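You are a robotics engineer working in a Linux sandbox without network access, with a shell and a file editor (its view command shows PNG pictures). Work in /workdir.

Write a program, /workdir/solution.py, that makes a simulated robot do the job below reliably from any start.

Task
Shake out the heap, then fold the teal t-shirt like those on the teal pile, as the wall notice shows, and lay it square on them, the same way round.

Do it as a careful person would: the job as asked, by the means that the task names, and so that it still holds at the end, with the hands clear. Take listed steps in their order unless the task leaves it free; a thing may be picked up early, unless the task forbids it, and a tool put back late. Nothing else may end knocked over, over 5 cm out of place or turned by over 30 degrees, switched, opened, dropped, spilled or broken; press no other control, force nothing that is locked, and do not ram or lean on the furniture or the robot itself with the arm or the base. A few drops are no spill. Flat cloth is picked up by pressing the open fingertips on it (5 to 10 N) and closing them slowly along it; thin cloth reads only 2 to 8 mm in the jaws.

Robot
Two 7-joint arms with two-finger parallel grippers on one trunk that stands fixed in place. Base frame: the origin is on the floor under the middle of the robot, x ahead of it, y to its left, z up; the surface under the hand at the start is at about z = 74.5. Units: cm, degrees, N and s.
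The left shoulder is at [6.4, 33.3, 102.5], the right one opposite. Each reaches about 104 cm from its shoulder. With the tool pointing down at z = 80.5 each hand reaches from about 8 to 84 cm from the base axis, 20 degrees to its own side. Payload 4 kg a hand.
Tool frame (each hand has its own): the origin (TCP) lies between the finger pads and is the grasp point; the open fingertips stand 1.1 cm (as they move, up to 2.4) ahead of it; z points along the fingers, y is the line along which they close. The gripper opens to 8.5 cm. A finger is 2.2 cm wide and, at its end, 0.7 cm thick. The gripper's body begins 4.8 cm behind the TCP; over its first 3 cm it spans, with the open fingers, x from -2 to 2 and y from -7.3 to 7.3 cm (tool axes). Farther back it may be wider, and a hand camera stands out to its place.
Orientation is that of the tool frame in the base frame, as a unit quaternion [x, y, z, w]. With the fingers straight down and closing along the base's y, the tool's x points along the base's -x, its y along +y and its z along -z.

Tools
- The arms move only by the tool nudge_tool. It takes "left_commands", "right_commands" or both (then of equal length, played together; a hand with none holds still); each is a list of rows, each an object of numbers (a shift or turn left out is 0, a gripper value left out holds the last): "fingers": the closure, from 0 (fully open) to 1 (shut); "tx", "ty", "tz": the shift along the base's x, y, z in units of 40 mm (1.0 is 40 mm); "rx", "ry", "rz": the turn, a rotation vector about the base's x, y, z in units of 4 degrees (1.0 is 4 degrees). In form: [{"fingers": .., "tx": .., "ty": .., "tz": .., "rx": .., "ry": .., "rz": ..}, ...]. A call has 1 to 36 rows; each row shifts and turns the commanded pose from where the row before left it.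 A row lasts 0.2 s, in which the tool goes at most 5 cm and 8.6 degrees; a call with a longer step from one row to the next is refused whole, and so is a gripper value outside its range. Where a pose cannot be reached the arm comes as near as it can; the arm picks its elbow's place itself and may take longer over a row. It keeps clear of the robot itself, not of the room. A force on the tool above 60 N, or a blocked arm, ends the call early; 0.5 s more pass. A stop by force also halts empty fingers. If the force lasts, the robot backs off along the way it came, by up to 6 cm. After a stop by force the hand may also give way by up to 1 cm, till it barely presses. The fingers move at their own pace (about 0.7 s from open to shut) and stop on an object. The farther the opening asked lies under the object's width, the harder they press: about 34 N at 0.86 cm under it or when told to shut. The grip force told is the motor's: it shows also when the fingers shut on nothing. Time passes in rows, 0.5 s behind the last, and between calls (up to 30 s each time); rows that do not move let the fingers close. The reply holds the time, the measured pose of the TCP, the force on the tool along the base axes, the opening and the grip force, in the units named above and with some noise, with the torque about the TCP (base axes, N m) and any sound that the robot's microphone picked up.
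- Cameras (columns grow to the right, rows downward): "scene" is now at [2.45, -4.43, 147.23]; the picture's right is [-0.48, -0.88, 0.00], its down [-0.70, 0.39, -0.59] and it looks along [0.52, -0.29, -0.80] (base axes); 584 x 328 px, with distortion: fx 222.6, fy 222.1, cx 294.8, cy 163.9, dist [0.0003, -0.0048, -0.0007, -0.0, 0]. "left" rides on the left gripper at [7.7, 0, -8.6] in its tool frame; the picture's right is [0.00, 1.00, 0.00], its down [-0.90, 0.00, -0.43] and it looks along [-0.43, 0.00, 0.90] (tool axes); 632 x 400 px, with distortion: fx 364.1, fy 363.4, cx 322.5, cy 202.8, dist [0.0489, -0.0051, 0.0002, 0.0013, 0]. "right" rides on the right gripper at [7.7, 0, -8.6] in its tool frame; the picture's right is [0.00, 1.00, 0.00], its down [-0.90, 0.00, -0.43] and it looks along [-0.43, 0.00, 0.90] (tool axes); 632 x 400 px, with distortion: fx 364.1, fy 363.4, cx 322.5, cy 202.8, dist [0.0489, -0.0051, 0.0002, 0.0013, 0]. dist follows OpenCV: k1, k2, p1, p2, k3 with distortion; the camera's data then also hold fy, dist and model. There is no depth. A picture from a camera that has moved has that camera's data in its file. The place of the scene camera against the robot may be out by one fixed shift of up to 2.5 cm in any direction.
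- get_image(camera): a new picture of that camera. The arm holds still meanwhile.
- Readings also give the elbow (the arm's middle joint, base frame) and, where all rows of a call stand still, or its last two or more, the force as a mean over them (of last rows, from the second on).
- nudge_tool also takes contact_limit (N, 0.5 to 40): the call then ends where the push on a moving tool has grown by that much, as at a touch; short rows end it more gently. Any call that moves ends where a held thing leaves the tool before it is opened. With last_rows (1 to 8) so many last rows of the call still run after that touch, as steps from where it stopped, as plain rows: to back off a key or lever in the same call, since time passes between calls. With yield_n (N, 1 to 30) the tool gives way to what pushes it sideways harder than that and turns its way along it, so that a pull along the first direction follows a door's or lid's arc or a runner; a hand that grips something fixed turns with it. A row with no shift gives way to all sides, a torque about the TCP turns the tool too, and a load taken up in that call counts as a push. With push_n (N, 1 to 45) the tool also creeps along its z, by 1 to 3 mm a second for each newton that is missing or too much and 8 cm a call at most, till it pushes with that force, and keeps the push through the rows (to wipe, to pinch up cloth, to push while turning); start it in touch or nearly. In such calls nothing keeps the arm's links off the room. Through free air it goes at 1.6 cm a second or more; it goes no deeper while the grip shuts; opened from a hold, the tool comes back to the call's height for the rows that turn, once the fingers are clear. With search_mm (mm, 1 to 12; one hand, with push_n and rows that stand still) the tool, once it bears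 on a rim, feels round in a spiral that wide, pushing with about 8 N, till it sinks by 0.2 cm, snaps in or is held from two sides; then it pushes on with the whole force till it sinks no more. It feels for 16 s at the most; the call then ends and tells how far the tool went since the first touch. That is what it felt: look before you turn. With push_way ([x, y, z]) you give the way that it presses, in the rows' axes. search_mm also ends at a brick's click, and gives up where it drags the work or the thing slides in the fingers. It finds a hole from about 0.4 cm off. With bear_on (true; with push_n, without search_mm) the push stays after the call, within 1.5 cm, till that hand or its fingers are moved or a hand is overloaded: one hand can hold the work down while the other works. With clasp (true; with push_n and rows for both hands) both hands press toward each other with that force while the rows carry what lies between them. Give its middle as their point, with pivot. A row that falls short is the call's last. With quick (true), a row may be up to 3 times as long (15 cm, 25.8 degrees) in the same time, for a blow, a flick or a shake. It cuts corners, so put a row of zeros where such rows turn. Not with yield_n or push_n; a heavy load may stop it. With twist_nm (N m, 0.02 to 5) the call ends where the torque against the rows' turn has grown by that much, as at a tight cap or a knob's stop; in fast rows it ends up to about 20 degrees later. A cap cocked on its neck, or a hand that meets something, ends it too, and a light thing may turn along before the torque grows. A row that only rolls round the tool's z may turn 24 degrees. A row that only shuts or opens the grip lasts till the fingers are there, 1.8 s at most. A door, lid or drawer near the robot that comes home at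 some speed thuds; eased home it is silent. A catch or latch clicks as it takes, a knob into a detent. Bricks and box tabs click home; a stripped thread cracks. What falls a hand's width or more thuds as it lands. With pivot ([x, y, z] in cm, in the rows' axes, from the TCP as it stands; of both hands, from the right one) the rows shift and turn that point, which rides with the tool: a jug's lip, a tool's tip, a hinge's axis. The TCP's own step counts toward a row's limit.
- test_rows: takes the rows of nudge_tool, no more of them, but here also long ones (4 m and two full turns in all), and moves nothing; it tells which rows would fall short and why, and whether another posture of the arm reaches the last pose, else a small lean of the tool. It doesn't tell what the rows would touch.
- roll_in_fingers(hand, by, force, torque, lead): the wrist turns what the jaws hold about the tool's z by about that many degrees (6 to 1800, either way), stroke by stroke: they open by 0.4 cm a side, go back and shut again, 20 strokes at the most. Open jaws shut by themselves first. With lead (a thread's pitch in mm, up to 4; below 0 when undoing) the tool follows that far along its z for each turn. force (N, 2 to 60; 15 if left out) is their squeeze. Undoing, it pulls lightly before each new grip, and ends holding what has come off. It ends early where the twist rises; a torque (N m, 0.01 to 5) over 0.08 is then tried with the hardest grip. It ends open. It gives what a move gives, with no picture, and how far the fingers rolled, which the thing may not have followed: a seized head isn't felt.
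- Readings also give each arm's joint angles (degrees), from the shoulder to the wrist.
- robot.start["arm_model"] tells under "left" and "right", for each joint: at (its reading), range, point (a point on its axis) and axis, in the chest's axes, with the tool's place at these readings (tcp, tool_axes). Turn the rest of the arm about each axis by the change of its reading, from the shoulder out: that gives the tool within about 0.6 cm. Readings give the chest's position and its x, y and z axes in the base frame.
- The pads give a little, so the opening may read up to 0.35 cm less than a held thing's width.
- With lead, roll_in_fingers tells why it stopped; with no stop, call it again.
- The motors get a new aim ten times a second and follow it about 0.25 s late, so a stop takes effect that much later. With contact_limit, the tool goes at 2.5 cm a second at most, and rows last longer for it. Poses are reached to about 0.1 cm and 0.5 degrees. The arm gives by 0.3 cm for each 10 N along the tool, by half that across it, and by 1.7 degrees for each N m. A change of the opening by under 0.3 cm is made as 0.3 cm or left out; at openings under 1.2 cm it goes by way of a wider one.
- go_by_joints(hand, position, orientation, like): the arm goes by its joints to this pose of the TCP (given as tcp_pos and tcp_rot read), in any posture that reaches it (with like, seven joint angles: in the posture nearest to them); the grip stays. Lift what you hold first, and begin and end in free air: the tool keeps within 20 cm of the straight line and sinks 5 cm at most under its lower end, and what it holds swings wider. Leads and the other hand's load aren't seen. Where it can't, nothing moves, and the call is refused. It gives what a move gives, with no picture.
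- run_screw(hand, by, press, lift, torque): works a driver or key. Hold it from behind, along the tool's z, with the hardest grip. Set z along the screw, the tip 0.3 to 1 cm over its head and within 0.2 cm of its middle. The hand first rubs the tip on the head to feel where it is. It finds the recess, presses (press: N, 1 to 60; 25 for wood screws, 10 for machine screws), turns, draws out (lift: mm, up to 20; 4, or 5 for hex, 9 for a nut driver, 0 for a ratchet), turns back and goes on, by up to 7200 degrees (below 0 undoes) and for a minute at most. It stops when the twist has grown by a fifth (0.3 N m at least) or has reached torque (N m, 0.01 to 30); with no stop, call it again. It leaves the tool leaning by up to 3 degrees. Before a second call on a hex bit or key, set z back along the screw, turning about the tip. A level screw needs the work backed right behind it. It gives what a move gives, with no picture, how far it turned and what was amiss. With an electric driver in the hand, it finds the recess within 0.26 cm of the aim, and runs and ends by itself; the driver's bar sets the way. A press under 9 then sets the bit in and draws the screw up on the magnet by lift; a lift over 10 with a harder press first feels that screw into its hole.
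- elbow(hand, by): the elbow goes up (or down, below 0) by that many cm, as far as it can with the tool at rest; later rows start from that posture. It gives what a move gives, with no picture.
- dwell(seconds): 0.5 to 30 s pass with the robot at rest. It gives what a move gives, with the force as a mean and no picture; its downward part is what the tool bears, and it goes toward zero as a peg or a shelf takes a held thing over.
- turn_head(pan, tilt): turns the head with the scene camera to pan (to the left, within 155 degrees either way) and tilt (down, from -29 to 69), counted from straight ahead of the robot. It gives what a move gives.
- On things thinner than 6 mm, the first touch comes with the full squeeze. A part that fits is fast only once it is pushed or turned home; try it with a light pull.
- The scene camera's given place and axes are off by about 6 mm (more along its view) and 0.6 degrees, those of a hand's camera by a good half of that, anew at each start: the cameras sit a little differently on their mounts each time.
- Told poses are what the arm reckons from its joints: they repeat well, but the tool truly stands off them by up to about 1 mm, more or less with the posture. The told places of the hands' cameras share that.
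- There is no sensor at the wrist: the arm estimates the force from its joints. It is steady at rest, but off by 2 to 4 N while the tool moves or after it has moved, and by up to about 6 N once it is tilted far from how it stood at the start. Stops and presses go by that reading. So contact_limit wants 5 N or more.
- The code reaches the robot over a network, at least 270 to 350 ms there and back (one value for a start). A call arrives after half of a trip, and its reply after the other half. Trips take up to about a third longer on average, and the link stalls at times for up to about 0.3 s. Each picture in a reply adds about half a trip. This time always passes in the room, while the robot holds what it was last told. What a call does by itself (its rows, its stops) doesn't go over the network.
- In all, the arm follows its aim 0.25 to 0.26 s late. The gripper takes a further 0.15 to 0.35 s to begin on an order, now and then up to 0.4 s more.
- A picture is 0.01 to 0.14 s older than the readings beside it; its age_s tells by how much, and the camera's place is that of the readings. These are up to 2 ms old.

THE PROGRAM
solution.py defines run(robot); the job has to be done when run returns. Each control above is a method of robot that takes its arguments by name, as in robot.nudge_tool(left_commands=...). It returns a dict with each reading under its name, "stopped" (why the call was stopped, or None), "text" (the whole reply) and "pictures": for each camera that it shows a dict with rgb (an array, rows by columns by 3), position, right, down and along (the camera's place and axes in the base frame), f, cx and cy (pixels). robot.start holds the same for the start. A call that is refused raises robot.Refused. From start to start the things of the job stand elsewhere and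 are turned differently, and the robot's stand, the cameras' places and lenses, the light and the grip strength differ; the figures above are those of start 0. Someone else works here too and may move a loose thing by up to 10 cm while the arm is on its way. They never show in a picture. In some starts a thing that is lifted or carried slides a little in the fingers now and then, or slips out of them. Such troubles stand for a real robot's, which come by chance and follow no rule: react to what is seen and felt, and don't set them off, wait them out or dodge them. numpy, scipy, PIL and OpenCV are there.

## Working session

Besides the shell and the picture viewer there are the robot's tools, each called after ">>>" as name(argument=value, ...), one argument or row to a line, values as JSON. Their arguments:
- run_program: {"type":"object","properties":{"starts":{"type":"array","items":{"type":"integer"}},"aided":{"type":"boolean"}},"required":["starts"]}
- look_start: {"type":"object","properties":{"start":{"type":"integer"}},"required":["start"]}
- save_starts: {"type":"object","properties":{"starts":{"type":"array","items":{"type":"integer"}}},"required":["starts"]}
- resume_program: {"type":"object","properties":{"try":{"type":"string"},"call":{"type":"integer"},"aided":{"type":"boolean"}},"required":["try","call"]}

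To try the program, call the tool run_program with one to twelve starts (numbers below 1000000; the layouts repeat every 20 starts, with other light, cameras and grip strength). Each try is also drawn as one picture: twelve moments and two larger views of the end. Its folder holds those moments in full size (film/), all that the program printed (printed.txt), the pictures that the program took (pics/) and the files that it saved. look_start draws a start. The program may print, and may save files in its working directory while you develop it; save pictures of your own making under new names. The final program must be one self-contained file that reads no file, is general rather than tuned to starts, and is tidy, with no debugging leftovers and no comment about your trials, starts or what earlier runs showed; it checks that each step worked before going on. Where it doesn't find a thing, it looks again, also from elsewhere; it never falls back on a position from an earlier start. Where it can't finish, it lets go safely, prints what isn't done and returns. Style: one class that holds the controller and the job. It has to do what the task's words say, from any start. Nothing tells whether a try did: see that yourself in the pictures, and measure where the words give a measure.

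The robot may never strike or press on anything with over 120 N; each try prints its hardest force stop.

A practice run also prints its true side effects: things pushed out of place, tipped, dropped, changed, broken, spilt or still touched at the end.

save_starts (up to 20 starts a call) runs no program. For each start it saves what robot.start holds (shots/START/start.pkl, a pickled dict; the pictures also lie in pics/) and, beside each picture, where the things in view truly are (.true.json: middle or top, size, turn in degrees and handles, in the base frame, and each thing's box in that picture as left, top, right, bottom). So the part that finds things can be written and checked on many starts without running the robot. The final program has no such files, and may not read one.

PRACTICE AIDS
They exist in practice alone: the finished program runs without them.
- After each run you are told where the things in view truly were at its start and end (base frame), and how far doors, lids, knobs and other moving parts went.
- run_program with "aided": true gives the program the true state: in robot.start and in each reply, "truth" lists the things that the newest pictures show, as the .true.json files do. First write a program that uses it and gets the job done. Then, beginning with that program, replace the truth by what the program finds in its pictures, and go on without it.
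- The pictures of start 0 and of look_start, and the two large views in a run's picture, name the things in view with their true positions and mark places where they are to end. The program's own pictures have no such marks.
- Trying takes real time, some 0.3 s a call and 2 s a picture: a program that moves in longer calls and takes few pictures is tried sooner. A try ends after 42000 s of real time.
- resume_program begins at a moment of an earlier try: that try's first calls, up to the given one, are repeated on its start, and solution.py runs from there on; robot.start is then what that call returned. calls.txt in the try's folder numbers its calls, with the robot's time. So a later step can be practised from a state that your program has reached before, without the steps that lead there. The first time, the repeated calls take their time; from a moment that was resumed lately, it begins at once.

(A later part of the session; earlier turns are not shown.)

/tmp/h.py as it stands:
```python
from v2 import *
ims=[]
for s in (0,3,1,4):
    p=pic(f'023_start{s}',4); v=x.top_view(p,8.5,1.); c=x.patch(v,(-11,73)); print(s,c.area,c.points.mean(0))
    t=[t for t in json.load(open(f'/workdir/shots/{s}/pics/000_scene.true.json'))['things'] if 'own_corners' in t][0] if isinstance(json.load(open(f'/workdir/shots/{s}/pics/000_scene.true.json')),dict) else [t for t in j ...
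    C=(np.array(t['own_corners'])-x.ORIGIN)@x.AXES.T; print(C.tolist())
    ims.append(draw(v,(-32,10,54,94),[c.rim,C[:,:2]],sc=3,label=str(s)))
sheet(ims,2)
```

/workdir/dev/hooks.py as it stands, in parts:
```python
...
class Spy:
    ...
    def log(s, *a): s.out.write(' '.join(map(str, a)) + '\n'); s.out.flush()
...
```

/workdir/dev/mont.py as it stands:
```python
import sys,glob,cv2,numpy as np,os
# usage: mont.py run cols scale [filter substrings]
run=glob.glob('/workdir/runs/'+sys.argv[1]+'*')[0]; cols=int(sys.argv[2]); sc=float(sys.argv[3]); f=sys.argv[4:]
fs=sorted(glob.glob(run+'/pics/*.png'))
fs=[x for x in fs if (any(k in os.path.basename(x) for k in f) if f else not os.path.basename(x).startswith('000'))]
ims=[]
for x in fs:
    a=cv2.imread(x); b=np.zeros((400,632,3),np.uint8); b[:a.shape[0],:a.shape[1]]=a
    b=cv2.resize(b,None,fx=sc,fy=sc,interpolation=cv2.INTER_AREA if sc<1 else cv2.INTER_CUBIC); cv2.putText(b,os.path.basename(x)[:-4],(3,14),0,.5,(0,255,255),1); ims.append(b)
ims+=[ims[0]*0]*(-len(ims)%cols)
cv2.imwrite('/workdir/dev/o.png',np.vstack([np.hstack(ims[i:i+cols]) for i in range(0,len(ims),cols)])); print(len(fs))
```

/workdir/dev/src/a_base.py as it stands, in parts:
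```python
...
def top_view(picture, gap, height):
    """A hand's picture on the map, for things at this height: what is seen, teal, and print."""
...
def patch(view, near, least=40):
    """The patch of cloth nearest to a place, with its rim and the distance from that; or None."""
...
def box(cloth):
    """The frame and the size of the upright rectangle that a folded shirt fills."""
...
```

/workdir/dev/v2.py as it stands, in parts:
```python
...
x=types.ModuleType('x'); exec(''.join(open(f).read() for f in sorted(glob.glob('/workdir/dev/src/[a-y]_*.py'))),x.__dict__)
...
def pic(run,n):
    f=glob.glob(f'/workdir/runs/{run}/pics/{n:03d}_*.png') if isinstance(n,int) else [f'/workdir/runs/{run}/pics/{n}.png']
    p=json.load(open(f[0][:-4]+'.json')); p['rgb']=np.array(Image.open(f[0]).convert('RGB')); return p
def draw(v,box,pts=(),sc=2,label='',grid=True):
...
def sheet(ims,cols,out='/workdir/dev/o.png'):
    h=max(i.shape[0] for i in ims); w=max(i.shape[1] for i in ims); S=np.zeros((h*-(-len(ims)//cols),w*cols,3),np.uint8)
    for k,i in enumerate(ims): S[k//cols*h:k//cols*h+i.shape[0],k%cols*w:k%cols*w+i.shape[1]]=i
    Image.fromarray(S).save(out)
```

View /workdir/dev/o.png

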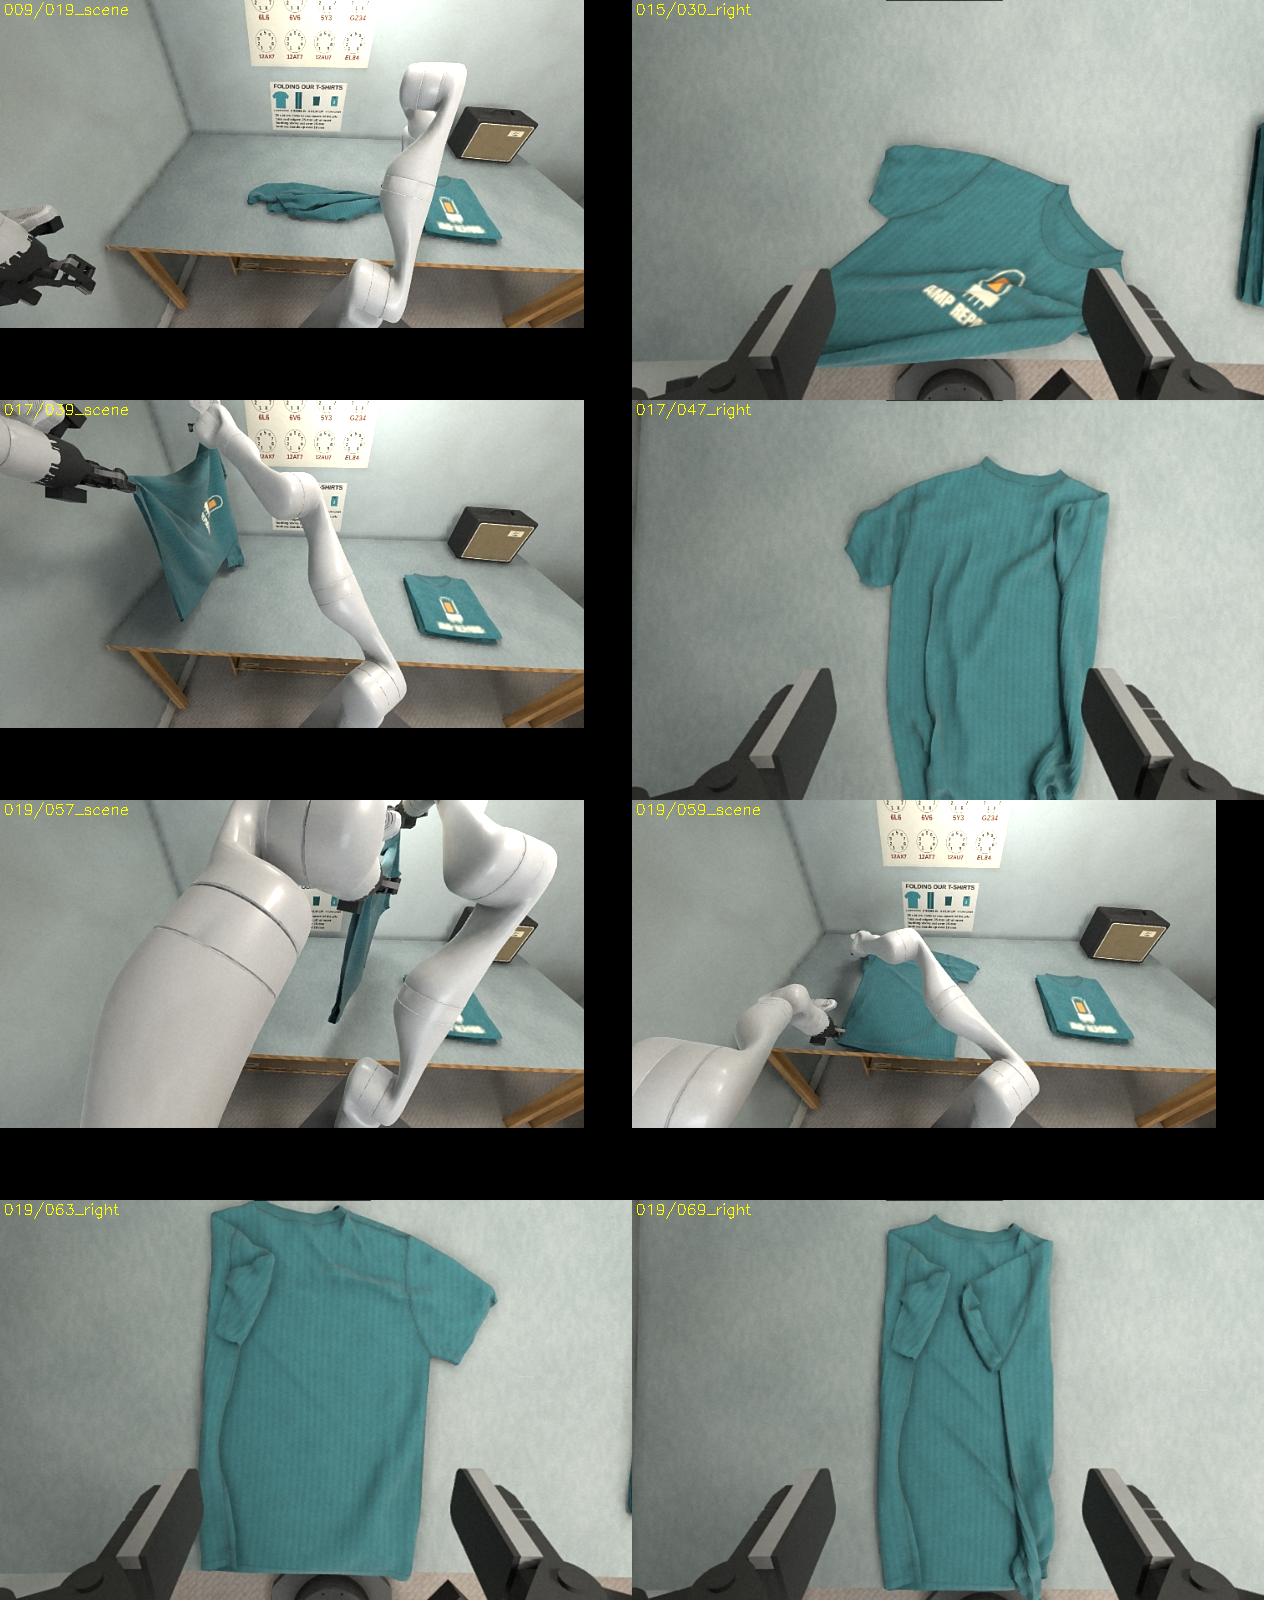

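```bash
cd /workdir/dev; python3 - < /tmp/h.py
```

```text
0 333.4375 [-11.5  73. ]
[[-12.445079348883235, 63.356767594314654, 0.4000000000000057], [-15.132085117392114, 73.82194795587556, 0.20000000000000284], [-0.7071067811865482, 64.77098115668774, 1.2000000000000028], [-19.233304448274097, 65.90235200658623, 0.09999999999999432]]
3 341.8125 [-11.6  73.5]
[[-12.445079348883235, 63.356767594314654, 0.4000000000000057], [-15.132085117392114, 73.82194795587556, 0.20000000000000284], [-0.7071067811865482, 64.77098115668774, 1.2000000000000028], [-19.233304448274097, 65.90235200658623, 0.09999999999999432]]
1 336.0625 [-10.7  74.1]
[[-9.545941546018389, 83.79215357060588, 0.4000000000000057], [-6.85893577750951, 73.32697320904497, 0.20000000000000284], [-21.354624791833732, 82.44865068635144, 1.2000000000000028], [-2.8284271247461925, 81.31727983645295, 0.09999999999999432]]
4 347.75 [-11.4  74.5]
[[-9.545941546018389, 83.79215357060588, 0.4000000000000057], [-6.85893577750951, 73.32697320904497, 0.20000000000000284], [-21.354624791833732, 82.44865068635144, 1.2000000000000028], [-2.8284271247461925, 81.31727983645295, 0.09999999999999432]]
```

View /workdir/dev/o.png

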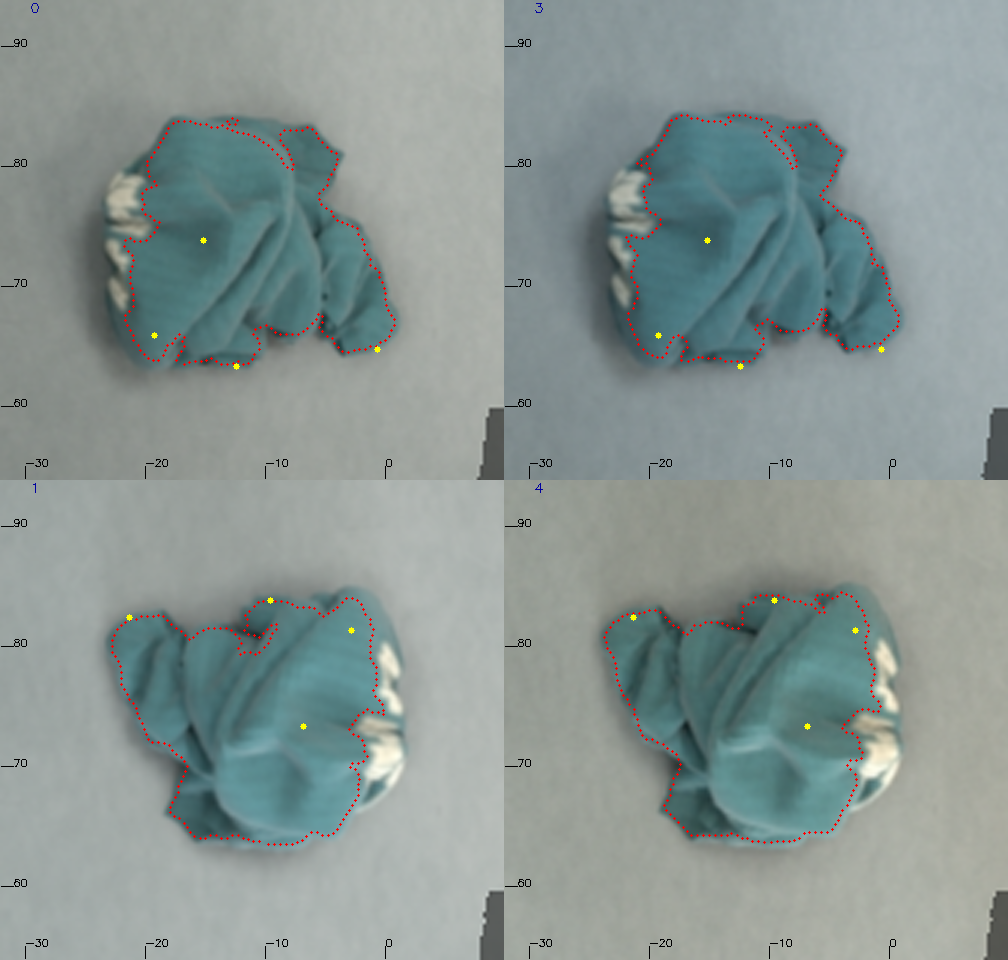

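```bash
cd /workdir; ls runs/015_start0 runs/017_start0; for r in 009 010 015 017 019; do echo == $r; cut -c1-210 runs/${r}_start0/log.txt 2>/dev/null | grep -v truth | head -24; done
```

```text
runs/015_start0:
calls.txt
end.json
film
film.png
log.txt
pics
printed.txt
solution.py

runs/017_start0:
calls.txt
end.json
film
film.png
log.txt
pics
printed.txt
solution.py
== 009
[43.8|0] start L[-40.   22.  105.1] F[ 0 -1  1] g8.52 R[41.9 72.1 80. ] F[ 0 -1  0] g0.79
tail [-20.7  78.2]
[-21.   76.8  76.3 -10.   64.    0. ]
[47.7|109] hover(9) L[-20.8  76.   81.6] F[-1  1  0] g6.53 R[41.8 72.2 80. ] F[ 1 -1  0] g0.79
   ! stops so far: 1
   ! stopped in row 9 (left hand): the arm was blocked; the commanded pose is now the measured one
== 010
[48.1|0] start L[-21.   76.3  82.8] F[-1  2  2] g6.53 R[41.8 72.1 80. ] F[ 1 -1  0] g0.79
   ! taken
[-18.   72.3  76.5   6.   47.    0. ]
[62.0|447] pinch(11) L[-17.8  72.2  79.9] F[0 1 2] g0.55 R[41.8 72.1 80. ] F[ 1 -1  0] g0.79
   ! stops so far: 1
[68.6|604] lift(22) L[-25.1  54.  135.9] F[0 1 2] g0.55 R[-17.8 102.  136. ] F[-5  1  0] g0.79
   ! stops so far: 1
[74.3|751] lay(17) L[24.5 54.1 81.3] F[0 1 0] g0.53 R[ 33.9 101.9  78.9] F[-1 -1  1] g0.79
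   ! left hand out of reach, approached as far as the arm can: row 17 (row 17: the arm would meet the other arm; short by 3.3 cm and 2.0 degrees)
   ! stops so far: 1
[79.4|845] look(17) L[24.4 54.  81.2] F[-1  1  0] g0.53 R[  0.1  76.  132. ] F[-2  1  1] g8.47
   ! stops so far: 1
== 015
[62.4|0] start 12:02:01 L[-17.8  72.2  80. ] F[0 1 1] g0.55 q64,77,39,40,-52,26,15 R[41.8 72.1 80. ] F[ 1 -1  0] g0.79 q-66,42,11,94,-10,44,9
[66.3|128] lift(14) L[-36.   76.9 126. ] F[1 2 2] g0.60 q47,55,29,32,-59,15,36 R[ 31.9  90.  128. ] F[-8  1 -1] g0.84 q-97,19,-26,80,-62,51,83
[70.4|256] lay(13) L[-35.9  46.   80. ] F[2 0 1] g0.65 q56,58,40,71,-42,55,26 R[32.  53.8 80. ] F[-2  0  0] g0.84 q-69,26,3,134,-2,21,3
[75.7|371] look(15) L[-36.   46.1  80. ] F[0 0 0] g0.55 q56,58,40,70,-42,55,26 R[  0.3  74.1 130. ] F[-2  0  1] g8.52 q-28,16,-20,47,20,97,-30
== 017
[75.7|0] start 12:51:05 L[-36.1  46.5   3.1] F[0 0 0] g0.55 q56,58,40,70,-42,55,26 R[ 0.3 75.1 53.3] F[-2  0  1] g8.52 q-28,16,-20,47,20,97,-30
[-2.6 85.1] [-2.2 85.6  0.6 57.2 35.   0. ]
[79.2|76] down(13) L[-36.1  46.5   3.1] F[0 1 0] g0.55 q56,58,40,70,-42,55,26 R[-2.3 85.7  0.7] F[-3 -1  9] g4.56 q-5,54,4,90,54,37,-115
[82.0|138] pinch(6) L[-36.1  46.5   3.1] F[1 0 0] g0.55 q56,58,40,70,-42,55,26 R[-2.1 85.4  3.1] F[-2 -1  0] g0.29 q-6,50,3,90,52,39,-111
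[87.7|274] lift(17) L[-33.1  53.   57.9] F[-2  2  1] g0.53 q55,24,40,50,-41,61,29 R[-34.2 103.   63. ] F[-4  1 -1] g0.29 q-8,46,-17,27,52,30,-38
[16.2 51.7] [30.3 99.8]
[93.2|467] lay(19) L[16.3 51.7  2. ] F[0 2 1] g0.53 q91,69,34,50,-36,39,4 R[30.5 99.8  2.2] F[-1  0  0] g0.29 q-64,59,-23,69,34,36,-24
[101.2|666] fold(25) L[-28.1  42.   20.2] F[ 1  0 -1] g3.52 q64,36,37,78,-30,60,32 R[-8.1 79.9 55. ] F[-2  1  2] g8.47 q-16,29,-26,26,36,103,-34
== 019
[101.2|0] start 13:35:04 L[-28.1  42.   20.2] F[ 1  0 -1] g3.52 q64,36,37,78,-30,60,32 R[-8.1 79.9 55. ] F[-2  1  2] g8.47 q-16,29,-26,26,36,103,-34
{'left': array([-15.8,  52. ,   0.4,  90.1,  20. ,   0. ]), 'right': array([-21.4, 104. ,   0.7, 100.4,  40. ,   0. ])} 51.78895121832784
[105.2|34] down(15) L[-15.7  52.1   0.3] F[0 1 8] g4.56 q71,61,33,70,-40,39,14 R[-21.4 104.1   0.8] F[-3  0  6] g4.49 q-15,70,-9,51,50,28,-58
[107.8|111] pinch(6) L[-15.9  51.8   2.9] F[0 0 1] g0.29 q72,59,35,69,-38,43,13 R[-21.5 103.9   3.2] F[-2  1  0] g0.00 q-16,68,-12,51,50,32,-56
[109.9|164] down(6) L[-15.9  51.8   2.9] F[0 0 1] g0.29 q72,59,35,69,-38,43,13 R[-21.4 104.2   0.5] F[-1  0  7] g6.04 q-15,71,-10,51,51,28,-59
[112.9|224] pinch(6) L[-15.9  51.8   2.9] F[0 0 1] g0.29 q72,59,35,69,-38,43,13 R[-21.2 103.8   3.1] F[-3  1  1] g0.43 q-16,68,-11,52,49,30,-56
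[119.2|333] lift(20) L[16.9 54.1 58.8] F[-1  3  2] g0.29 q92,40,42,32,-28,47,0 R[ 35.7 101.7  66. ] F[-5  1  0] g0.43 q-83,26,-41,48,16,41,1
[125.9|458] lay(20) L[-30.9  52.2   3.7] F[0 1 1] g0.29 q57,56,31,71,-41,42,30 R[-34.9 103.8   4.6] F[-5  1  0] g0.43 q-7,74,-6,42,52,22,-57
[133.7|568] fold(24) L[-33.9  38.   16. ] F[0 2 0] g3.55 q59,34,36,90,-32,51,38 R[-3.8 77.6 52.8] F[-3  0  1] g8.52 q-23,24,-25,37,27,101,-33
fit [-9.6 49.  -2.7] 0.7508545267359368
[ 9.3 49.6] [23.5 97.8]
{'left': array([ 9.4, 50.5,  0.3, 87.4, 14. ,  0. ]), 'right': array([23.5, 98.5,  0.4, 86.8, 20. ,  0. ])}
[138.6|589] down(16) L[ 9.4 50.6  0.2] F[0 0 5] g4.49 q84,76,38,30,-32,65,-20 R[23.6 98.7  0.4] F[-1 -1  7] g4.56 q-57,58,-18,72,28,33,-19
[141.5|647] pinch(6) L[ 9.3 50.4  1.3] F[0 0 0] g0.36 q85,75,40,31,-34,66,-18 R[23.5 98.3  1.5] F[-2  1  0] g0.29 q-58,57,-19,71,26,36,-17
[ 1.4 50.6  2.2 86.9  8.   0. ] [ -8.2 100.    2.8  87.3  20.    0. ]
[149.2|757] fold(29) L[-33.9  38.   16. ] F[-1  0  0] g3.48 q60,34,37,90,-32,51,38 R[-11.   77.6  52.9] F[-2  1  2] g8.52 q-9,28,-14,28,27,102,-36
```

```bash
cd /workdir/dev; cat per.py | sed -n 1,80p; python3 - <<'E'
from v2 import *
for run,n,near in [(f'023_start{s}',4,(-11,73)) for s in (0,1,2,3,4,7)]+[('019_start0',63,(-10,80)),('015_start0',30,(-10,60))]:
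    v=x.top_view(pic(run,n),8.5,.5); rgb=v.rgb
    hue=np.log((rgb[...,1]+rgb[...,2])/2+6)-np.log(rgb[...,0]+6); hg=np.log(rgb[...,1]+6)-np.log(rgb[...,0]+6)
    c=x.patch(v,near); ring=(c.outside>1.2)&(c.outside<4)&v.seen&(x.MAP_V>50); far=(c.outside>8)&v.seen&(x.MAP_V>51)&~v.cloth; ins=(c.outside<-1)&v.seen
    print(run,*[(np.percentile(h[m],[2,50,98])*100).round().astype(int) for h in (hue,hg) for m in (far,ring,ins)])
E
```

```text
from ix import *
PX=4.; BOX=(-66,100,36,121)
GV,GU=np.meshgrid(np.arange(BOX[2],BOX[3],1/PX),np.arange(BOX[0],BOX[1],1/PX),indexing='ij')
HEM,PIT,CUFF,TIP,MID,SHO,NECK=(22.4,0),(22.6,40),(26.2,37.3),(35.4,48),(28.6,55),(20.5,60.6),(7.8,67)
def along(poly,step=1.):
    P=np.array(poly,float); s=np.r_[0,np.cumsum(np.linalg.norm(np.diff(P,axis=0),axis=1))]; t=np.arange(step/2,s[-1],step)
    return np.stack([np.interp(t,s,P[:,k]) for k in (0,1)],1)
def place(pose,pts):
    pose=np.asarray(pose,float); pts=np.asarray(pts,float); a=np.radians(pose[...,2:3]); c,s=np.cos(a),np.sin(a)
    o=np.stack([pose[...,0:1]+c*pts[...,0]-s*pts[...,1],pose[...,1:2]+s*pts[...,0]+c*pts[...,1]],-1)
    return o[...,0,:] if pts.ndim==1 else o
class View:
    def __init__(s,p,z=ZT+.4,cam='right',gap=8.5):
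        s.p=p; uv=project(p,GU[...,None]*U+GV[...,None]*V+z*Z).astype(np.float32); rm=lambda im:cv2.remap(im,uv[...,0],uv[...,1],cv2.INTER_LINEAR)
        s.rgb=rm(p['rgb']); t=tealness(p['rgb']); ok=np.ones(t.shape,np.float32)
        if cam!='scene':
            for sg in (-1,1):
                P=np.array([[x,sg*(gap/2+y),zz] for x in(-1.3,1.3) for y,zz in((-.15,2.5-1.3*(gap/8.5)**2.6),(1.2,2.5-1.3*(gap/8.5)**2.6),(-.15,-3),(2.2,-1.5),(4.5,-5))])-[7.7,0,-8.6]
                q=P@np.array([[0,1,0],[-.9,0,-.43],[-.43,0,.9]]).T; cv2.fillConvexPoly(ok,cv2.convexHull((q[:,:2]/q[:,2:]*p['f']+[p['cx'],p['cy']]).astype(np.int32)),0)
            ok=cv2.erode(ok,np.ones((9,9))); ok[:3]=0
        s.seen=rm(ok)>.99; s.t=rm(t); s.base=np.percentile(s.t[s.seen&(GV>50)],15)
        m=ndi.binary_opening((s.t>s.base+.3)&s.seen,iterations=1); s.teal=m
        idx=ndi.distance_transform_edt(~s.seen,return_distances=False,return_indices=True); s.all=ndi.binary_fill_holes(m[tuple(idx)]&(ndi.distance_transform_edt(~s.seen)<6*PX)|m)
    def pick(s,near):
        lab,n=ndi.label(s.all); big=np.isin(lab,np.nonzero(np.bincount(lab.ravel())>40*PX*PX)[0][1:]); k=np.argmin(np.where(big,np.hypot(GU-near[0],GV-near[1]),1e9)); s.mask=lab==lab.flat[k]
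        s.sdf=ndi.gaussian_filter((ndi.distance_transform_edt(~s.mask)-ndi.distance_transform_edt(s.mask)+np.where(s.mask,.5,-.5))/PX,1); s.g=np.gradient(s.sdf,1/PX)[::-1]
        c=max(cv2.findContours(s.mask.astype(np.uint8),cv2.RETR_EXTERNAL,cv2.CHAIN_APPROX_NONE)[0],key=len)[:,0]/PX+[BOX[0],BOX[2]]; s.rim=along(np.r_[c,c[:1]],.5); s.pts=np.c_[GU[s.mask&s.seen],GV[s.mask&s.seen]]; return s
    def at(s,f,P): return ndi.map_coordinates(f,[(P[...,1]-BOX[2])*PX,(P[...,0]-BOX[0])*PX],order=1,mode='nearest')
    def fit(s,pts,guesses,tol=.8):
        Q=np.atleast_2d(np.array(guesses,float)); seen=s.seen.astype(np.float32)
        for sc in (4,3,2,2,1.5,1,1,tol,tol,tol):
            P=place(Q,pts); r=s.at(s.sdf,P); gx,gy=s.at(s.g[0],P),s.at(s.g[1],P); d=P-Q[:,None,:2]; k=s.at(seen,P)>.9
            J=np.stack([gx,gy,np.radians(gy*d[...,0]-gx*d[...,1])],-1); w=k/(1+(r/sc)**2)**2
            Q=Q-np.linalg.solve(np.einsum('gp,gpi,gpj->gij',w,J,J)+np.diag([.2,.2,.02]),np.einsum('gp,gpi,gp->gi',w,J,r)[...,None])[...,0]
        P=place(Q,pts); r=s.at(s.sdf,P); k=s.at(seen,P)>.9; d=P-place(Q,np.array([0,35.]))[:,None]; out=(s.at(s.g[0],P)*d[...,0]+s.at(s.g[1],P)*d[...,1])/np.linalg.norm(d,axis=2)>-.6
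        score=(k*out*np.exp(-(r/tol)**2/2)).sum(1)/np.maximum(k.sum(1),.7*len(pts)); b=np.argmax(score)
        return Q[b],score[b]
    def sleeve(s,side):
        m=np.array([side,1]); pts=along([CUFF,TIP,MID,SHO,NECK])*m; a,b=np.array(TIP)*m,np.array(SHO)*m; G=[]
        for i in range(0,len(s.rim),4):
            d=s.rim[(i-side*39)%len(s.rim)]-s.rim[i]; ang=np.degrees(np.arctan2(d[1],d[0])-np.arctan2(*(b-a)[::-1])); G.append([*(s.rim[i]-place([0,0,ang],a)),ang])
        return s.fit(pts,G,.6)
    def draw(s,*polys,box=(-66,60),sc=1.25):
        im=np.clip(s.rgb[...,::-1]*1.2*np.where(s.seen,1,.5)[...,None],0,255).astype(np.uint8); im=cv2.resize(im,None,fx=sc,fy=sc); f=lambda P:(((np.asarray(P)-[BOX[0],BOX[2]])*PX+.5)*sc).astype(np.int32)
        cv2.polylines(im,[f(s.rim)],True,(0,0,255),1)
        for P in polys:
            for q in f(P).reshape(-1,2): cv2.circle(im,tuple(map(int,q)),1,(0,255,255),-1)
        return im[::-1,int((box[0]-BOX[0])*PX*sc):int((box[1]-BOX[0])*PX*sc)]
if __name__=='__main__':
    ims=[]
    for f,near in (('010_start0/pics/033_right',(0,85)),('012_start0/pics/045_right',(0,85)),('013_start0/pics/056_right',(0,85)),('015_start0/pics/030_right',(0,75))):
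        t=time.time(); v=View(load(f'/workdir/runs/{f}.png'),cam=f.split('_')[-1]).pick(near); o=[]
        for side in (1,-1):
            q,sc=v.sleeve(side); print(f,side,q,round(sc,2),round(v.base,2),round(time.time()-t,2)); o.append(place(q,along([CUFF,TIP,MID,SHO,NECK])*[side,1]))
        ims.append(v.draw(*o))
    cv2.imwrite('o.png',np.vstack([np.hstack(ims[:2]),np.hstack(ims[2:])]))
023_start0 [1 3 5] [-2  2 10] [32 50 55] [3 5 7] [ 3  4 13] [32 49 54]
023_start1 [2 5 7] [-2  4 13] [38 52 57] [4 6 8] [ 2  6 14] [36 50 55]
023_start2 [-2  0  2] [-6  0  8] [32 47 53] [0 3 4] [-1  2 10] [32 47 52]
023_start3 [ 9 12 14] [ 8 12 20] [41 60 65] [ 9 11 13] [ 9 11 18] [38 56 61]
023_start4 [-3  0  4] [-6  0 10] [32 47 55] [1 4 6] [ 0  3 13] [32 48 55]
023_start7 [-1  1  3] [-7  0 23] [31 48 55] [3 5 7] [ 0  4 25] [33 49 56]
019_start0 [1 3 5] [1 2 4] [43 53 55] [3 5 7] [3 4 6] [43 52 54]
015_start0 [1 3 5] [1 2 3] [-8 52 54] [3 5 7] [3 4 6] [-1 51 54]
```

```bash
cd /workdir; for r in 005 008 009 010 015 017; do echo == $r; cut -c1-260 runs/${r}_start0/solution.py | grep -v '^import\|^from\|^def run' | head -30; done; cut -c1-170 runs/005_start0/printed.txt | head -20; python3 dev/mont.py 2>&1 | tail -3
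```

```text
== 005
def pinch(c,h,pt,close,variant):
    P=pose(h,pt[0],pt[1],ZT+12); P[4]=lean(h,[pt[0],pt[1],ZT+2]); P[5]=roll_for(P[3],P[4],close)
    c.move(**{h:P},grip=0.1,step=4.8,turn=8,tag='hover')
    c.pic(h)
    t=np.radians(P[4]); R=tool(*P[3:])
    low=lambda adv,gap: adv*np.cos(t)+1.1*abs(R[2,0])+(gap/2+.7)*abs(R[2,1])
    if variant==0:
        c.move(**{h:[[pt[0],pt[1],ZT+5],[pt[0],pt[1],ZT+low(1.5,7.6)+.2]]},step=3,tag='down')
        n=6; f=np.linspace(.2,1,n); P0=c.P[h]
        tr=[P0+np.array([0,0,low(min(2.4,1.5+1.6*x),8.5*(1-x))-low(1.5,7.6)-.3,0,0,0]) for x in f]
        c.play({h:tr+[tr[-1]+np.array([0,0,.02*k,0,0,0]) for k in (1,2,3)]},{h:list(f)+[1]*3},tag='close')
    else:
        c.move(**{h:[[pt[0],pt[1],ZT+5],[pt[0],pt[1],ZT+low(1.5,7.6)+.6]]},step=3,tag='down')
        c.last=c.r.nudge_tool(**{h+'_commands':[{'fingers':f} for f in (.1,.1,.1,.3,.5,.7,.9,1,1)]},push_n=7,push_way=[0,0,-1]); c.state('push close'); c.P[h][:3]=toT(c.last[h+'_tcp_pos'])
def shake(c,h,variant):
    P=c.P[h]; tr=[]
    for k in range(3):
        for d in ((-9,-9,0,0) if variant==0 else (1,1,-1,-1)):
            tr.append(P+(np.array([0,0,d,0,0,0]) if variant==0 else np.array([3.6*d,4.8*d,0,0,0,0])))
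    c.play({h:tr+[P]},quick=True,tag='shake')
def main(robot):
    guard(45,8); n=start_no()
    c=Ctl(robot); h='right'
    c.head(-42,38)
    c.move(left=pose('left',-40,22,105),right=pose('right',45,70,110),step=4.8,turn=8)
    P=shirt_pts(c.pic('scene'))
    d=[(1,-.3),(-1,-.6),(0,-1),(1,-1)][n%4]
    for k in range(3):
        pt=tip(P,d); print('tip',pt,'area',len(P)/9)
        pinch(c,h,pt,np.degrees(np.arctan2(d[1],d[0]))+90,n%2)
== 008
    print('began',time.time(),robot.start['t'],list(robot.start.get('pictures',{})))
    r=robot.dwell(seconds=10); print(time.time(),r['t'])
== 009
def job(c):
    P=shirt_pts(c.pic('scene')); p=tip(P,(-1,0),3); c.log('tail',p)
    S=stance(L,p,90,6.5,w=.3); c.log(S)
    c.go(left=[up(S,16),up(S,9)],gap={L:6.5},step=8,turn=13).play('hover',quick=True); c.pic(L)
== 010
def job(c):
    S=stance(L,(-18,73.5),0,6.5); c.log(S)
    c.go(left=[up(S,4),up(S,-.1)],step=2.5).hold().close({L:6.5}).go(left=up(S,4)).play('pinch'); c.pic(L)
    c.go(left=[[-20,64,100,0,40,0],[-25,54,136,0,60,0]],right=[[20,82,105,0,20,0],[-18,102,136,0,60,0]]).hold(3).play('lift'); c.pic('scene')
    c.go(left=[[-17,54,124,0,50],[19,54,86,0,40],[27,54,79,0,40]],right=[[-10,102,124,0,50],[26,102,86,0,20],[34,102,79,0,20]]).play('lay')
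    c.fingers({R:5}).go(right=[34,100,92]).look(0,76,132).play('look'); c.pic(R); c.pic('scene')
== 015
def job(c):
    if c.last['t']>100 or os.environ.get('DRY_B'): return folds(c)
    c.go(left=[[-25,72,100,0,50,0],[-36,77,126,0,88,0]],right=[[35,82,102,15,30,0],[32,90,128,35,70,0]]).hold(2).play('lift'); c.pic('scene')
    c.go(left=[[-36,75,112,0,70],[-36,52,86,0,20],[-36,46,80,0,10]],right=[[32,84,113,25,45],[32,60,86,5,0],[32,54,80,0,0]]).play('lay')
    c.fingers({R:5}).go(right=[28,58,95]).look(0,74,130).play('look'); c.pic(R)
def folds(c):
    S={L:stance(L,(-44.5,58),90,4.5),R:stance(R,(-3,54),90,4.5)}; c.log(S)
    pinch(c,S,via={L:[[-46,50,92]],R:[[-5,65,110,0,0,0]]})
    E={L:same(S[L],(-45.3,72),L),R:same(S[R],(-4.5,80.5),R)}; c.log(E)
    c.go(left=arc(S[L],E[L],5.5),right=arc(S[R],E[R],10),step=3.5).play('near'); c.pic('scene')
    c.fingers({L:3.5,R:3.5}).go(left=[up(E[L],6),[-50,45,95,0,20]],right=[up(E[R],6),[-8,84,100,-10,35,0]]).play('up'); c.pic(R); c.pic('scene')
    for a,b,h in (((-7,103.5),(-6,88),6),((-41,100.5),(-40.3,86.7),5.5)):
        S=stance(R,a,90,4.5); E=same(S,b,R); c.log(S,E); pinch(c,{R:S})
        c.go(right=arc(S,E,h),step=3.5).play('far'); c.pic(R)
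        c.fingers({R:3.5}).go(right=up(E,7))
    c.look(-14,70,125).play('look'); c.pic(R); c.pic('scene')
== 017
def job(c):
    q=[-24.5,29,-47.6]
    for k in range(3):
        g=place(q,np.array([-26.6+.5*k,54.-.7*k])); S=stance(R,g,q[2]+15,tilt=(35,20,0)[k],w=.5); c.log(g,S)
        c.pinch({R:S},gap=4.5+k,via={R:[] if k else [[-2,80,30,80,30,0]]}); c.pic(R); c.go(right=up(S,3)).play('pinch'); c.pic(R)
        if c.gap(R)>.15: break
    else: return
    c.go(left=[[-33,50,22,80,40,0],[-33,53,58,85,55,0]],right=[[-14,96,26,85,55,0],[-34,103,63,115,80,0]]).hold(2).play('lift'); c.pic('scene')
    F=np.array([-3.5,52.5,-11.]); a,b=place(F,np.array([[19.5,3],[24.2,52.9]])); c.log(a,b)
    c.go(left=[[-24,52.5,52,80,50,0],[a[0]-9,a[1]+.5,7,70,30,0],[*a,2.2,68,30,0]],right=[[-23,102.7,58,110,70,0],[b[0]-10,b[1]+1,9,85,25,0],[*b,2.2,80,22,0]]).play('lay')
    c.pic('scene'); c.pic(L); c.pic(R)
    a,b=place(F,np.array([[29.2-19.5,3],[29.2-24.2,52.9]]))
    EL=np.r_[a,2.2,72,30,0]; ER=np.r_[b,2.2,82,22,0]
    c.go(left=arc(c.P[L],EL,2.5),right=arc(c.P[R],ER,6.5),step=3.5).creep({L:3.5,R:3.5},4,(-.15,0,.1)).go(left=up(c.P[L],7),right=up(c.P[R],7))
    c.go(left=[[-8,50,16,72,25],[-28,42,20,80,15]],right=[[8,92,30,90,28],[-8,80,55,90,28,0]],gap={R:8.5}).play('fold'); c.pic(R); c.pic('scene')
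began 0 s into batch
[6.3|18] 
   l [-40.   22.1 105.1] F[0.8 0.9 0.4] gap 8.52 q[ 58  19  42  86 -13  79  14]
   r [ 45.   70.  110.1] F[-0.5  0.5  0.3] gap 8.52 q[-69  26  13  63  -6  92   5]
   truth [[-12.4, 63.4, 74.9], [-15.1, 73.8, 74.7], [-0.7, 64.8, 75.7], [-19.2, 65.9, 74.6]] neck [-10.   83.7  75. ] open 0.12 top 88.9 c [-13.2  72.8  78.9] {}
   truth {'name': 'folded teal t-shirt', 'centre': [7.4, -100.3, 77.4], 'size': [28.6, 37.2, 2.0], 'yaw': -139.0, 'tilt': 0, 'foot_top_z': [76.5, 78.4]}
   truth {'name': 'folded teal t-shirt', 'centre': [7.6, -100.7, 75.4], 'size': [28.6, 37.2, 2.0], 'yaw': -142.0, 'tilt': 0, 'foot_top_z': [74.1, 76.7]}
tip [-2.4 69.3] area 542.0
[11.4|33] hover
   l [-40.   22.  105.1] F[ 0.5 -0.2  0.7] gap 8.52 q[ 58  19  42  87 -13  79  14]
   r [-2.4 69.3 86.5] F[0.6 0.1 1. ] gap 7.72 q[-29  34 -17  97  13  50  34]
   truth [[-12.4, 63.4, 74.9], [-15.1, 73.8, 74.7], [-0.7, 64.8, 75.7], [-19.2, 65.9, 74.6]] neck [-10.   83.7  75. ] open 0.12 top 88.9 c [-13.2  72.8  78.9] {}
[13.9|91] down
   l [-40.   22.  105.1] F[ 0.6 -0.6  0.5] gap 8.52 q[ 58  19  42  87 -13  79  14]
   r [-2.4 69.3 76.2] F[ 0.6 -0.5  1.9] gap 7.72 q[-27  45 -14 101  16  36  32]
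[22.6|835] close
   l [-40.   22.  105.1] F[ 0.6 -0.8  0.5] gap 8.52 q[ 58  19  42  87 -13  79  14]
   r [-2.4 69.4 77.1] F[-0.4  1.1  5.8] gap 0.84 q[-27  44 -14 101  16  37  33]
[28.9|1606] lift
   l [-40.   22.  105.1] F[-0.4 -0.6  0.4] gap 8.52 q[ 58  19  42  87 -13  79  14]
    run=glob.glob('/workdir/runs/'+sys.argv[1]+'*')[0]; cols=int(sys.argv[2]); sc=float(sys.argv[3]); f=sys.argv[4:]
                                   ~~~~~~~~^^^
IndexError: list index out of range
```

```bash
cd /workdir; for r in 019 020 021 022; do echo == $r; grep -o 'top [0-9.]*$' runs/${r}_start0/log.txt | tr '\n' ' '; echo; done; cut -c1-200 runs/022_start0/log.txt | grep -v truth | head -14; cut -c1-200 runs/020_start0/log.txt | grep -v truth | head -14; cd dev; python3 - <<'E'
from v2 import *
ims=[]
for run,n,b in (('020_start0',81,(-32,14,42,92)),('022_start0',94,(-20,26,42,92))):
    v=x.top_view(pic(run,n),8.5,1.2); c=x.patch(v,(0,70)); print(x.box(c)); ims.append(draw(v,b,[c.rim],sc=3,label=run))
sheet(ims,2)
E
```

```text
== 019
top 5.4 top 68.7 top 7.0 top 7.0 top 3.6 top 4.1 top 4.1 
== 020
top 22.1 top 6.3 top 5.6 top 5.6 top 5.5 top 5.4 
== 021
top 3.8 top 4.3 top 4.3 top 20.3 top 5.9 top 5.9 top 5.8 top 5.9 top 5.9 top 20.6 top 9.8 top 9.8 top 9.7 top 9.7 
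== 022
top 5.6 top 5.4 top 5.4 top 6.0 top 5.1 top 5.1 
[173.5|0] start 15:24:04 L[-36.  38.  16.] F[0 0 1] g3.04 q58,35,39,89,-35,52,42 R[-9. 70. 50.] F[-1  1  1] g8.52 q-2,18,1,46,14,100,-38
rect [-9.3 69.  -6.5] [30.8 35.2]
[-26.7  56.3] [-23.4  81.8]
{'left': array([-25.4,  56.5,   0.4,  84. ,   7. ,   0. ]), 'right': array([-22.2,  81.7,   0.3, 127.8,   0. ,  44.3])}
[177.9|29] down(13) L[-25.3  56.6   0.4] F[ 1 -1  8] g5.59 q53,76,36,27,-37,75,14 R[-22.3  81.8   0.2] F[ 0 -1  9] g5.56 q-8,67,-1,43,1,70,-44
[180.8|114] pinch(6) L[-25.4  56.5   1.1] F[2 1 4] g0.36 q53,75,36,27,-36,76,14 R[-22.2  81.6   1. ] F[1 1 0] g0.43 q-8,66,-1,44,1,70,-44
[189.0|363] flip(27) L[14.7 55.4  2.6] F[0 0 0] g0.36 q84,69,29,49,-42,35,22 R[14.8 81.   2.8] F[0 0 0] g0.43 q-40,39,0,105,4,20,-8
[194.7|438] off(17) L[-33.9  38.   16. ] F[0 2 0] g4.04 q62,35,41,90,-36,52,41 R[22.3 68.  49.9] F[-2  0  1] g8.52 q-50,0,1,70,-2,91,6
rect [ 3.9 69.9  3.5] [30.6 35.3]
[199.8|463] over(15) L[-33.8  38.   15.9] F[0 1 0] g4.04 q62,35,41,90,-36,52,41 R[16.9 69.7 -0.3] F[1 0 3] g8.52 q-51,40,-12,111,16,30,76
[202.6|523] slide(9) L[-33.8  38.   16. ] F[0 1 0] g4.04 q62,35,41,90,-36,52,41 R[41.3 79.5 -0.7] F[-1 -1  6] g8.64 q-78,54,-17,80,18,49,107
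[204.0|565] look(18) L[-33.8  38.   15.9] F[0 2 1] g4.04 q62,35,41,90,-36,52,41 R[41.5 78.8  9.1] F[0 1 0] g8.52 q-78,44,-18,78,15,59,103
   ! stopped in row 3 (right hand): the held thing left the tool; the commanded pose is now the measured one
halted
[150.2|0] start 14:19:08 L[-33.9  38.1  16. ] F[-1  0  0] g3.48 q60,34,37,90,-32,51,38 R[-11.   77.6  52.9] F[-2  1  2] g8.52 q-9,28,-14,28,27,102,-36
[156.5|39] down(24) L[-22.   51.9  -0.1] F[ 1 -1  6] g5.59 q60,77,53,31,-52,84,-81 R[ 2.8 52.1 -0.1] F[ 1  2 12] g5.69 q-22,32,-13,135,30,14,26
[160.2|158] pinch(6) L[-22.   51.7   2. ] F[1 1 0] g0.60 q59,76,53,28,-51,87,-82 R[ 3.  51.7  2. ] F[2 0 1] g0.53 q-27,30,-19,133,26,21,30
[162.8|242] pull(7) L[-22.   31.   18.9] F[0 1 0] g0.60 q86,41,64,84,-37,78,-65 R[ 3.1 31.  19. ] F[0 2 0] g0.48 q-22,-19,-38,135,-13,61,37
top 85.521824 75.021824
[167.5|394] fold(15) L[-22.   75.1   3.7] F[-1  1  2] g0.53 q60,78,42,42,-77,25,-51 R[ 3.  75.1  3.2] F[ 0 -1  1] g0.48 q-35,43,-13,93,13,45,60
[173.1|499] off(20) L[-36.  38.  16.] F[0 0 1] g3.04 q58,35,39,90,-35,52,43 R[-9. 70. 50.] F[-2  0  0] g8.52 q-2,18,1,46,14,100,-38
rect [-8.9 69.3 -6.6] 31.9 35.8
[177.9|522] over(13) L[-36.  38.  16.] F[0 1 0] g3.04 q59,35,40,89,-36,53,43 R[ 4.9 68.6  1.1] F[1 1 1] g8.52 q-34,40,-12,108,14,35,52
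[180.0|581] touch(5) L[-36.  38.  16.] F[0 1 0] g3.04 q59,36,40,89,-36,53,43 R[ 4.9 68.8 -0.4] F[1 0 4] g8.52 q-34,41,-11,108,15,32,51
   ! stopped in row 5 (right hand): the force on the tool changed by as much as was asked; the commanded pose now lies on the row's line, as far along as the tool got
.79, 134.09]
right joints allow a turn about the tool's z of: [300.0, -170.0]
chest position: [-0.0, 0.01, 102.49]
(array([-9.4, 69.1, -6. ]), array([30.5, 35.2]))
(array([ 4. , 70.1,  2. ]), array([29.6, 34.4]))
```

View /workdir/dev/o.png

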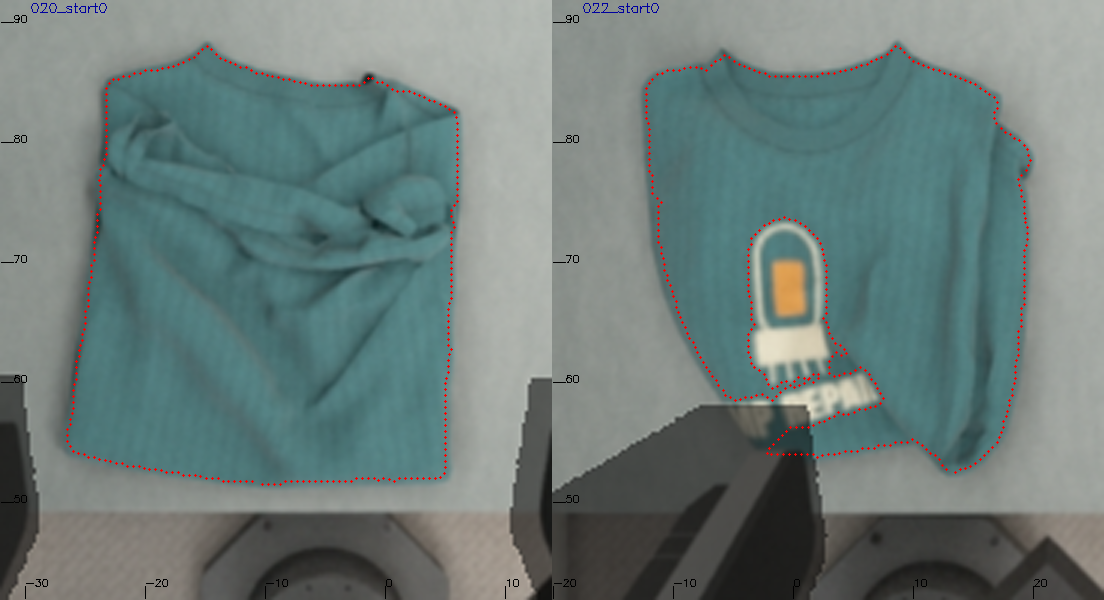

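```bash
cd /workdir; cut -c1-200 runs/021_start0/log.txt | grep -v truth | head -24; cd dev; python3 - <<'E'
from v2 import *
for run,n,near in [('022_start0',94,(0,70)),('015_start0',30,(-10,60))]+[(f'023_start{s}',9,(60,75)) for s in (0,1,2,3,4,7)]:
    v=x.top_view(pic(run,n),8.5,2); rgb=v.rgb
    hue=np.log((rgb[...,1]+rgb[...,2])/2+6)-np.log(rgb[...,0]+6); c=x.patch(v,near)
    far=(c.outside>2)&(c.outside<10)&v.seen&(x.MAP_V>52)&~v.cloth; pr=x.ndimage.binary_erosion(c.mask&v.printed,iterations=2)
    print(run,*[(np.percentile(h[m],[2,20,50,80,98])).round().astype(int) for h in (hue*100,rgb[...,0]) for m in (far,pr) if m.any()])
E
```

```text
[150.2|0] start 14:39:13 L[-33.9  38.1  16. ] F[-1  0  0] g3.48 q60,34,37,90,-32,51,38 R[-11.   77.6  52.9] F[-2  1  2] g8.52 q-9,28,-14,28,27,102,-36
[155.0|42] down(15) L[-33.9  38.1  16. ] F[0 0 1] g3.48 q60,34,37,90,-32,51,38 R[ -9.1 108.7  -0. ] F[-2  0 -2] g8.52 q-24,77,-11,29,27,50,-35
[156.6|71] slide(3) L[-33.9  38.   16. ] F[-1  0  1] g3.48 q60,34,37,90,-32,51,38 R[ -9.  112.2  -0.3] F[-2 -2  4] g8.56 q-24,80,-9,25,29,45,-36
[161.0|118] look(14) L[-33.9  38.1  16. ] F[0 0 1] g3.48 q60,34,37,90,-32,51,38 R[-8.9 64.  35.4] F[-1  0  2] g8.52 q-15,12,-19,82,14,76,-45
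[-22.   51.2] [ 4.  50.5]
[167.5|156] down(24) L[-22.   51.4   0.1] F[1 0 8] g4.49 q61,76,52,34,-50,82,-80 R[ 4.  50.6  0.1] F[ 1  1 10] g4.60 q-20,31,-11,138,28,12,28
[170.4|239] pinch(6) L[-22.1  51.    1.9] F[2 1 0] g0.32 q60,75,51,32,-49,85,-80 R[ 4.  50.4  1.9] F[0 0 0] g0.29 q-25,28,-17,137,26,18,30
[174.2|357] pull(7) L[-22.   27.   17.9] F[ 2  0 -1] g0.32 q91,38,66,93,-36,73,-64 R[ 4. 27. 18.] F[1 3 0] g0.29 q-14,-23,-39,138,-16,61,30
top 85.592535 74
[180.3|551] fold(19) L[-22.   74.5   3.8] F[-1  0  1] g3.04 q60,80,50,36,-70,35,-64 R[ 4.  74.4  3.5] F[ 0 -1 -1] g3.48 q-33,42,-9,96,9,44,65
[186.2|662] off(19) L[-36.   37.9  16.1] F[1 0 2] g3.04 q56,34,35,90,-32,51,41 R[-9.1 66.  50. ] F[-2  1  0] g8.47 q3,14,3,53,13,99,-41
rect [-12.2  67.6  -4. ] [31.7 37.5]
[190.7|696] over(14) L[-36.  38.  16.] F[1 0 1] g3.04 q56,34,36,89,-32,51,40 R[ 1.5 65.6 -0.3] F[0 0 4] g8.52 q-26,40,-8,111,11,30,51
[194.2|827] slide(13) L[-36.   37.9  16. ] F[1 0 1] g3.04 q56,34,36,89,-32,51,40 R[42.1 76.8 -0.7] F[-2  0  7] g8.56 q-79,52,-16,84,17,47,98
[198.3|868] look(16) L[-36.  38.  16.] F[1 0 1] g3.04 q56,34,35,89,-32,51,40 R[45.1 68.  49.7] F[-1  0  0] g8.47 q-76,10,6,58,-4,92,10
rect [27.2 73.7 15.5] [34.3 37.1]
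rect [65.3 77.5 -6. ] [27.4 38.8]
[202.9|906] down(15) L[-36.   37.9  16. ] F[1 0 0] g3.04 q56,34,35,89,-32,51,40 R[12.2 68.   0.1] F[ 1 -2  8] g5.52 q-34,39,-8,114,26,30,-24
[205.0|988] pinch(6) L[-36.  38.  16.] F[1 0 0] g3.04 q56,34,35,89,-32,51,40 R[12.2 67.9  2.1] F[ 0 -1 -1] g0.40 q-36,36,-9,113,24,34,-22
[209.0|1174] roll(13) L[-36.  38.  16.] F[1 0 0] g3.04 q56,34,35,89,-32,51,40 R[43.7 78.3 19.1] F[-1  0  0] g0.36 q-78,39,-14,67,8,75,14
[213.5|1363] lay(15) L[-36.  38.  16.] F[1 0 0] g3.04 q56,34,35,89,-32,51,40 R[76.7 74.8  6.1] F[ 0 -1  0] g3.96 q-94,69,-6,29,14,75,38
[218.7|1470] off(15) L[-36.  38.  16.] F[0 0 1] g3.04 q56,34,35,89,-32,51,40 R[57.9 67.9 50. ] F[-1  0  0] g8.52 q-98,26,-10,35,-2,100,18
rect [62.6 78.2 -6. ] [34.2 39.3]
022_start0 [1 2 2 3 5] [108 114 136 147 156]
015_start0 [1 2 2 3 4] [-67 -11  -7   4  32] [115 131 154 164 169] [ 70 125 176 212 231]
023_start0 [0 1 2 2 3] [-76 -11  -7   3  24] [130 136 142 151 156] [ 89 136 181 218 241]
023_start1 [3 3 4 4 5] [-72  -9  -5   6  26] [129 140 152 160 169] [101 148 198 238 255]
023_start2 [-4 -3 -2 -1  0] [-76 -14 -10   0  20] [126 134 143 154 164] [ 93 143 190 226 246]
023_start3 [-1 10 11 12 14] [124 129 131 134 172]
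023_start4 [-5 -4 -3 -1  0] [-81 -16 -11  -1  20] [123 130 143 152 162] [ 93 144 190 228 255]
023_start7 [-1  0  1  1  2] [-79 -13  -8   2  22] [117 127 133 137 142] [ 84 128 170 205 237]
```

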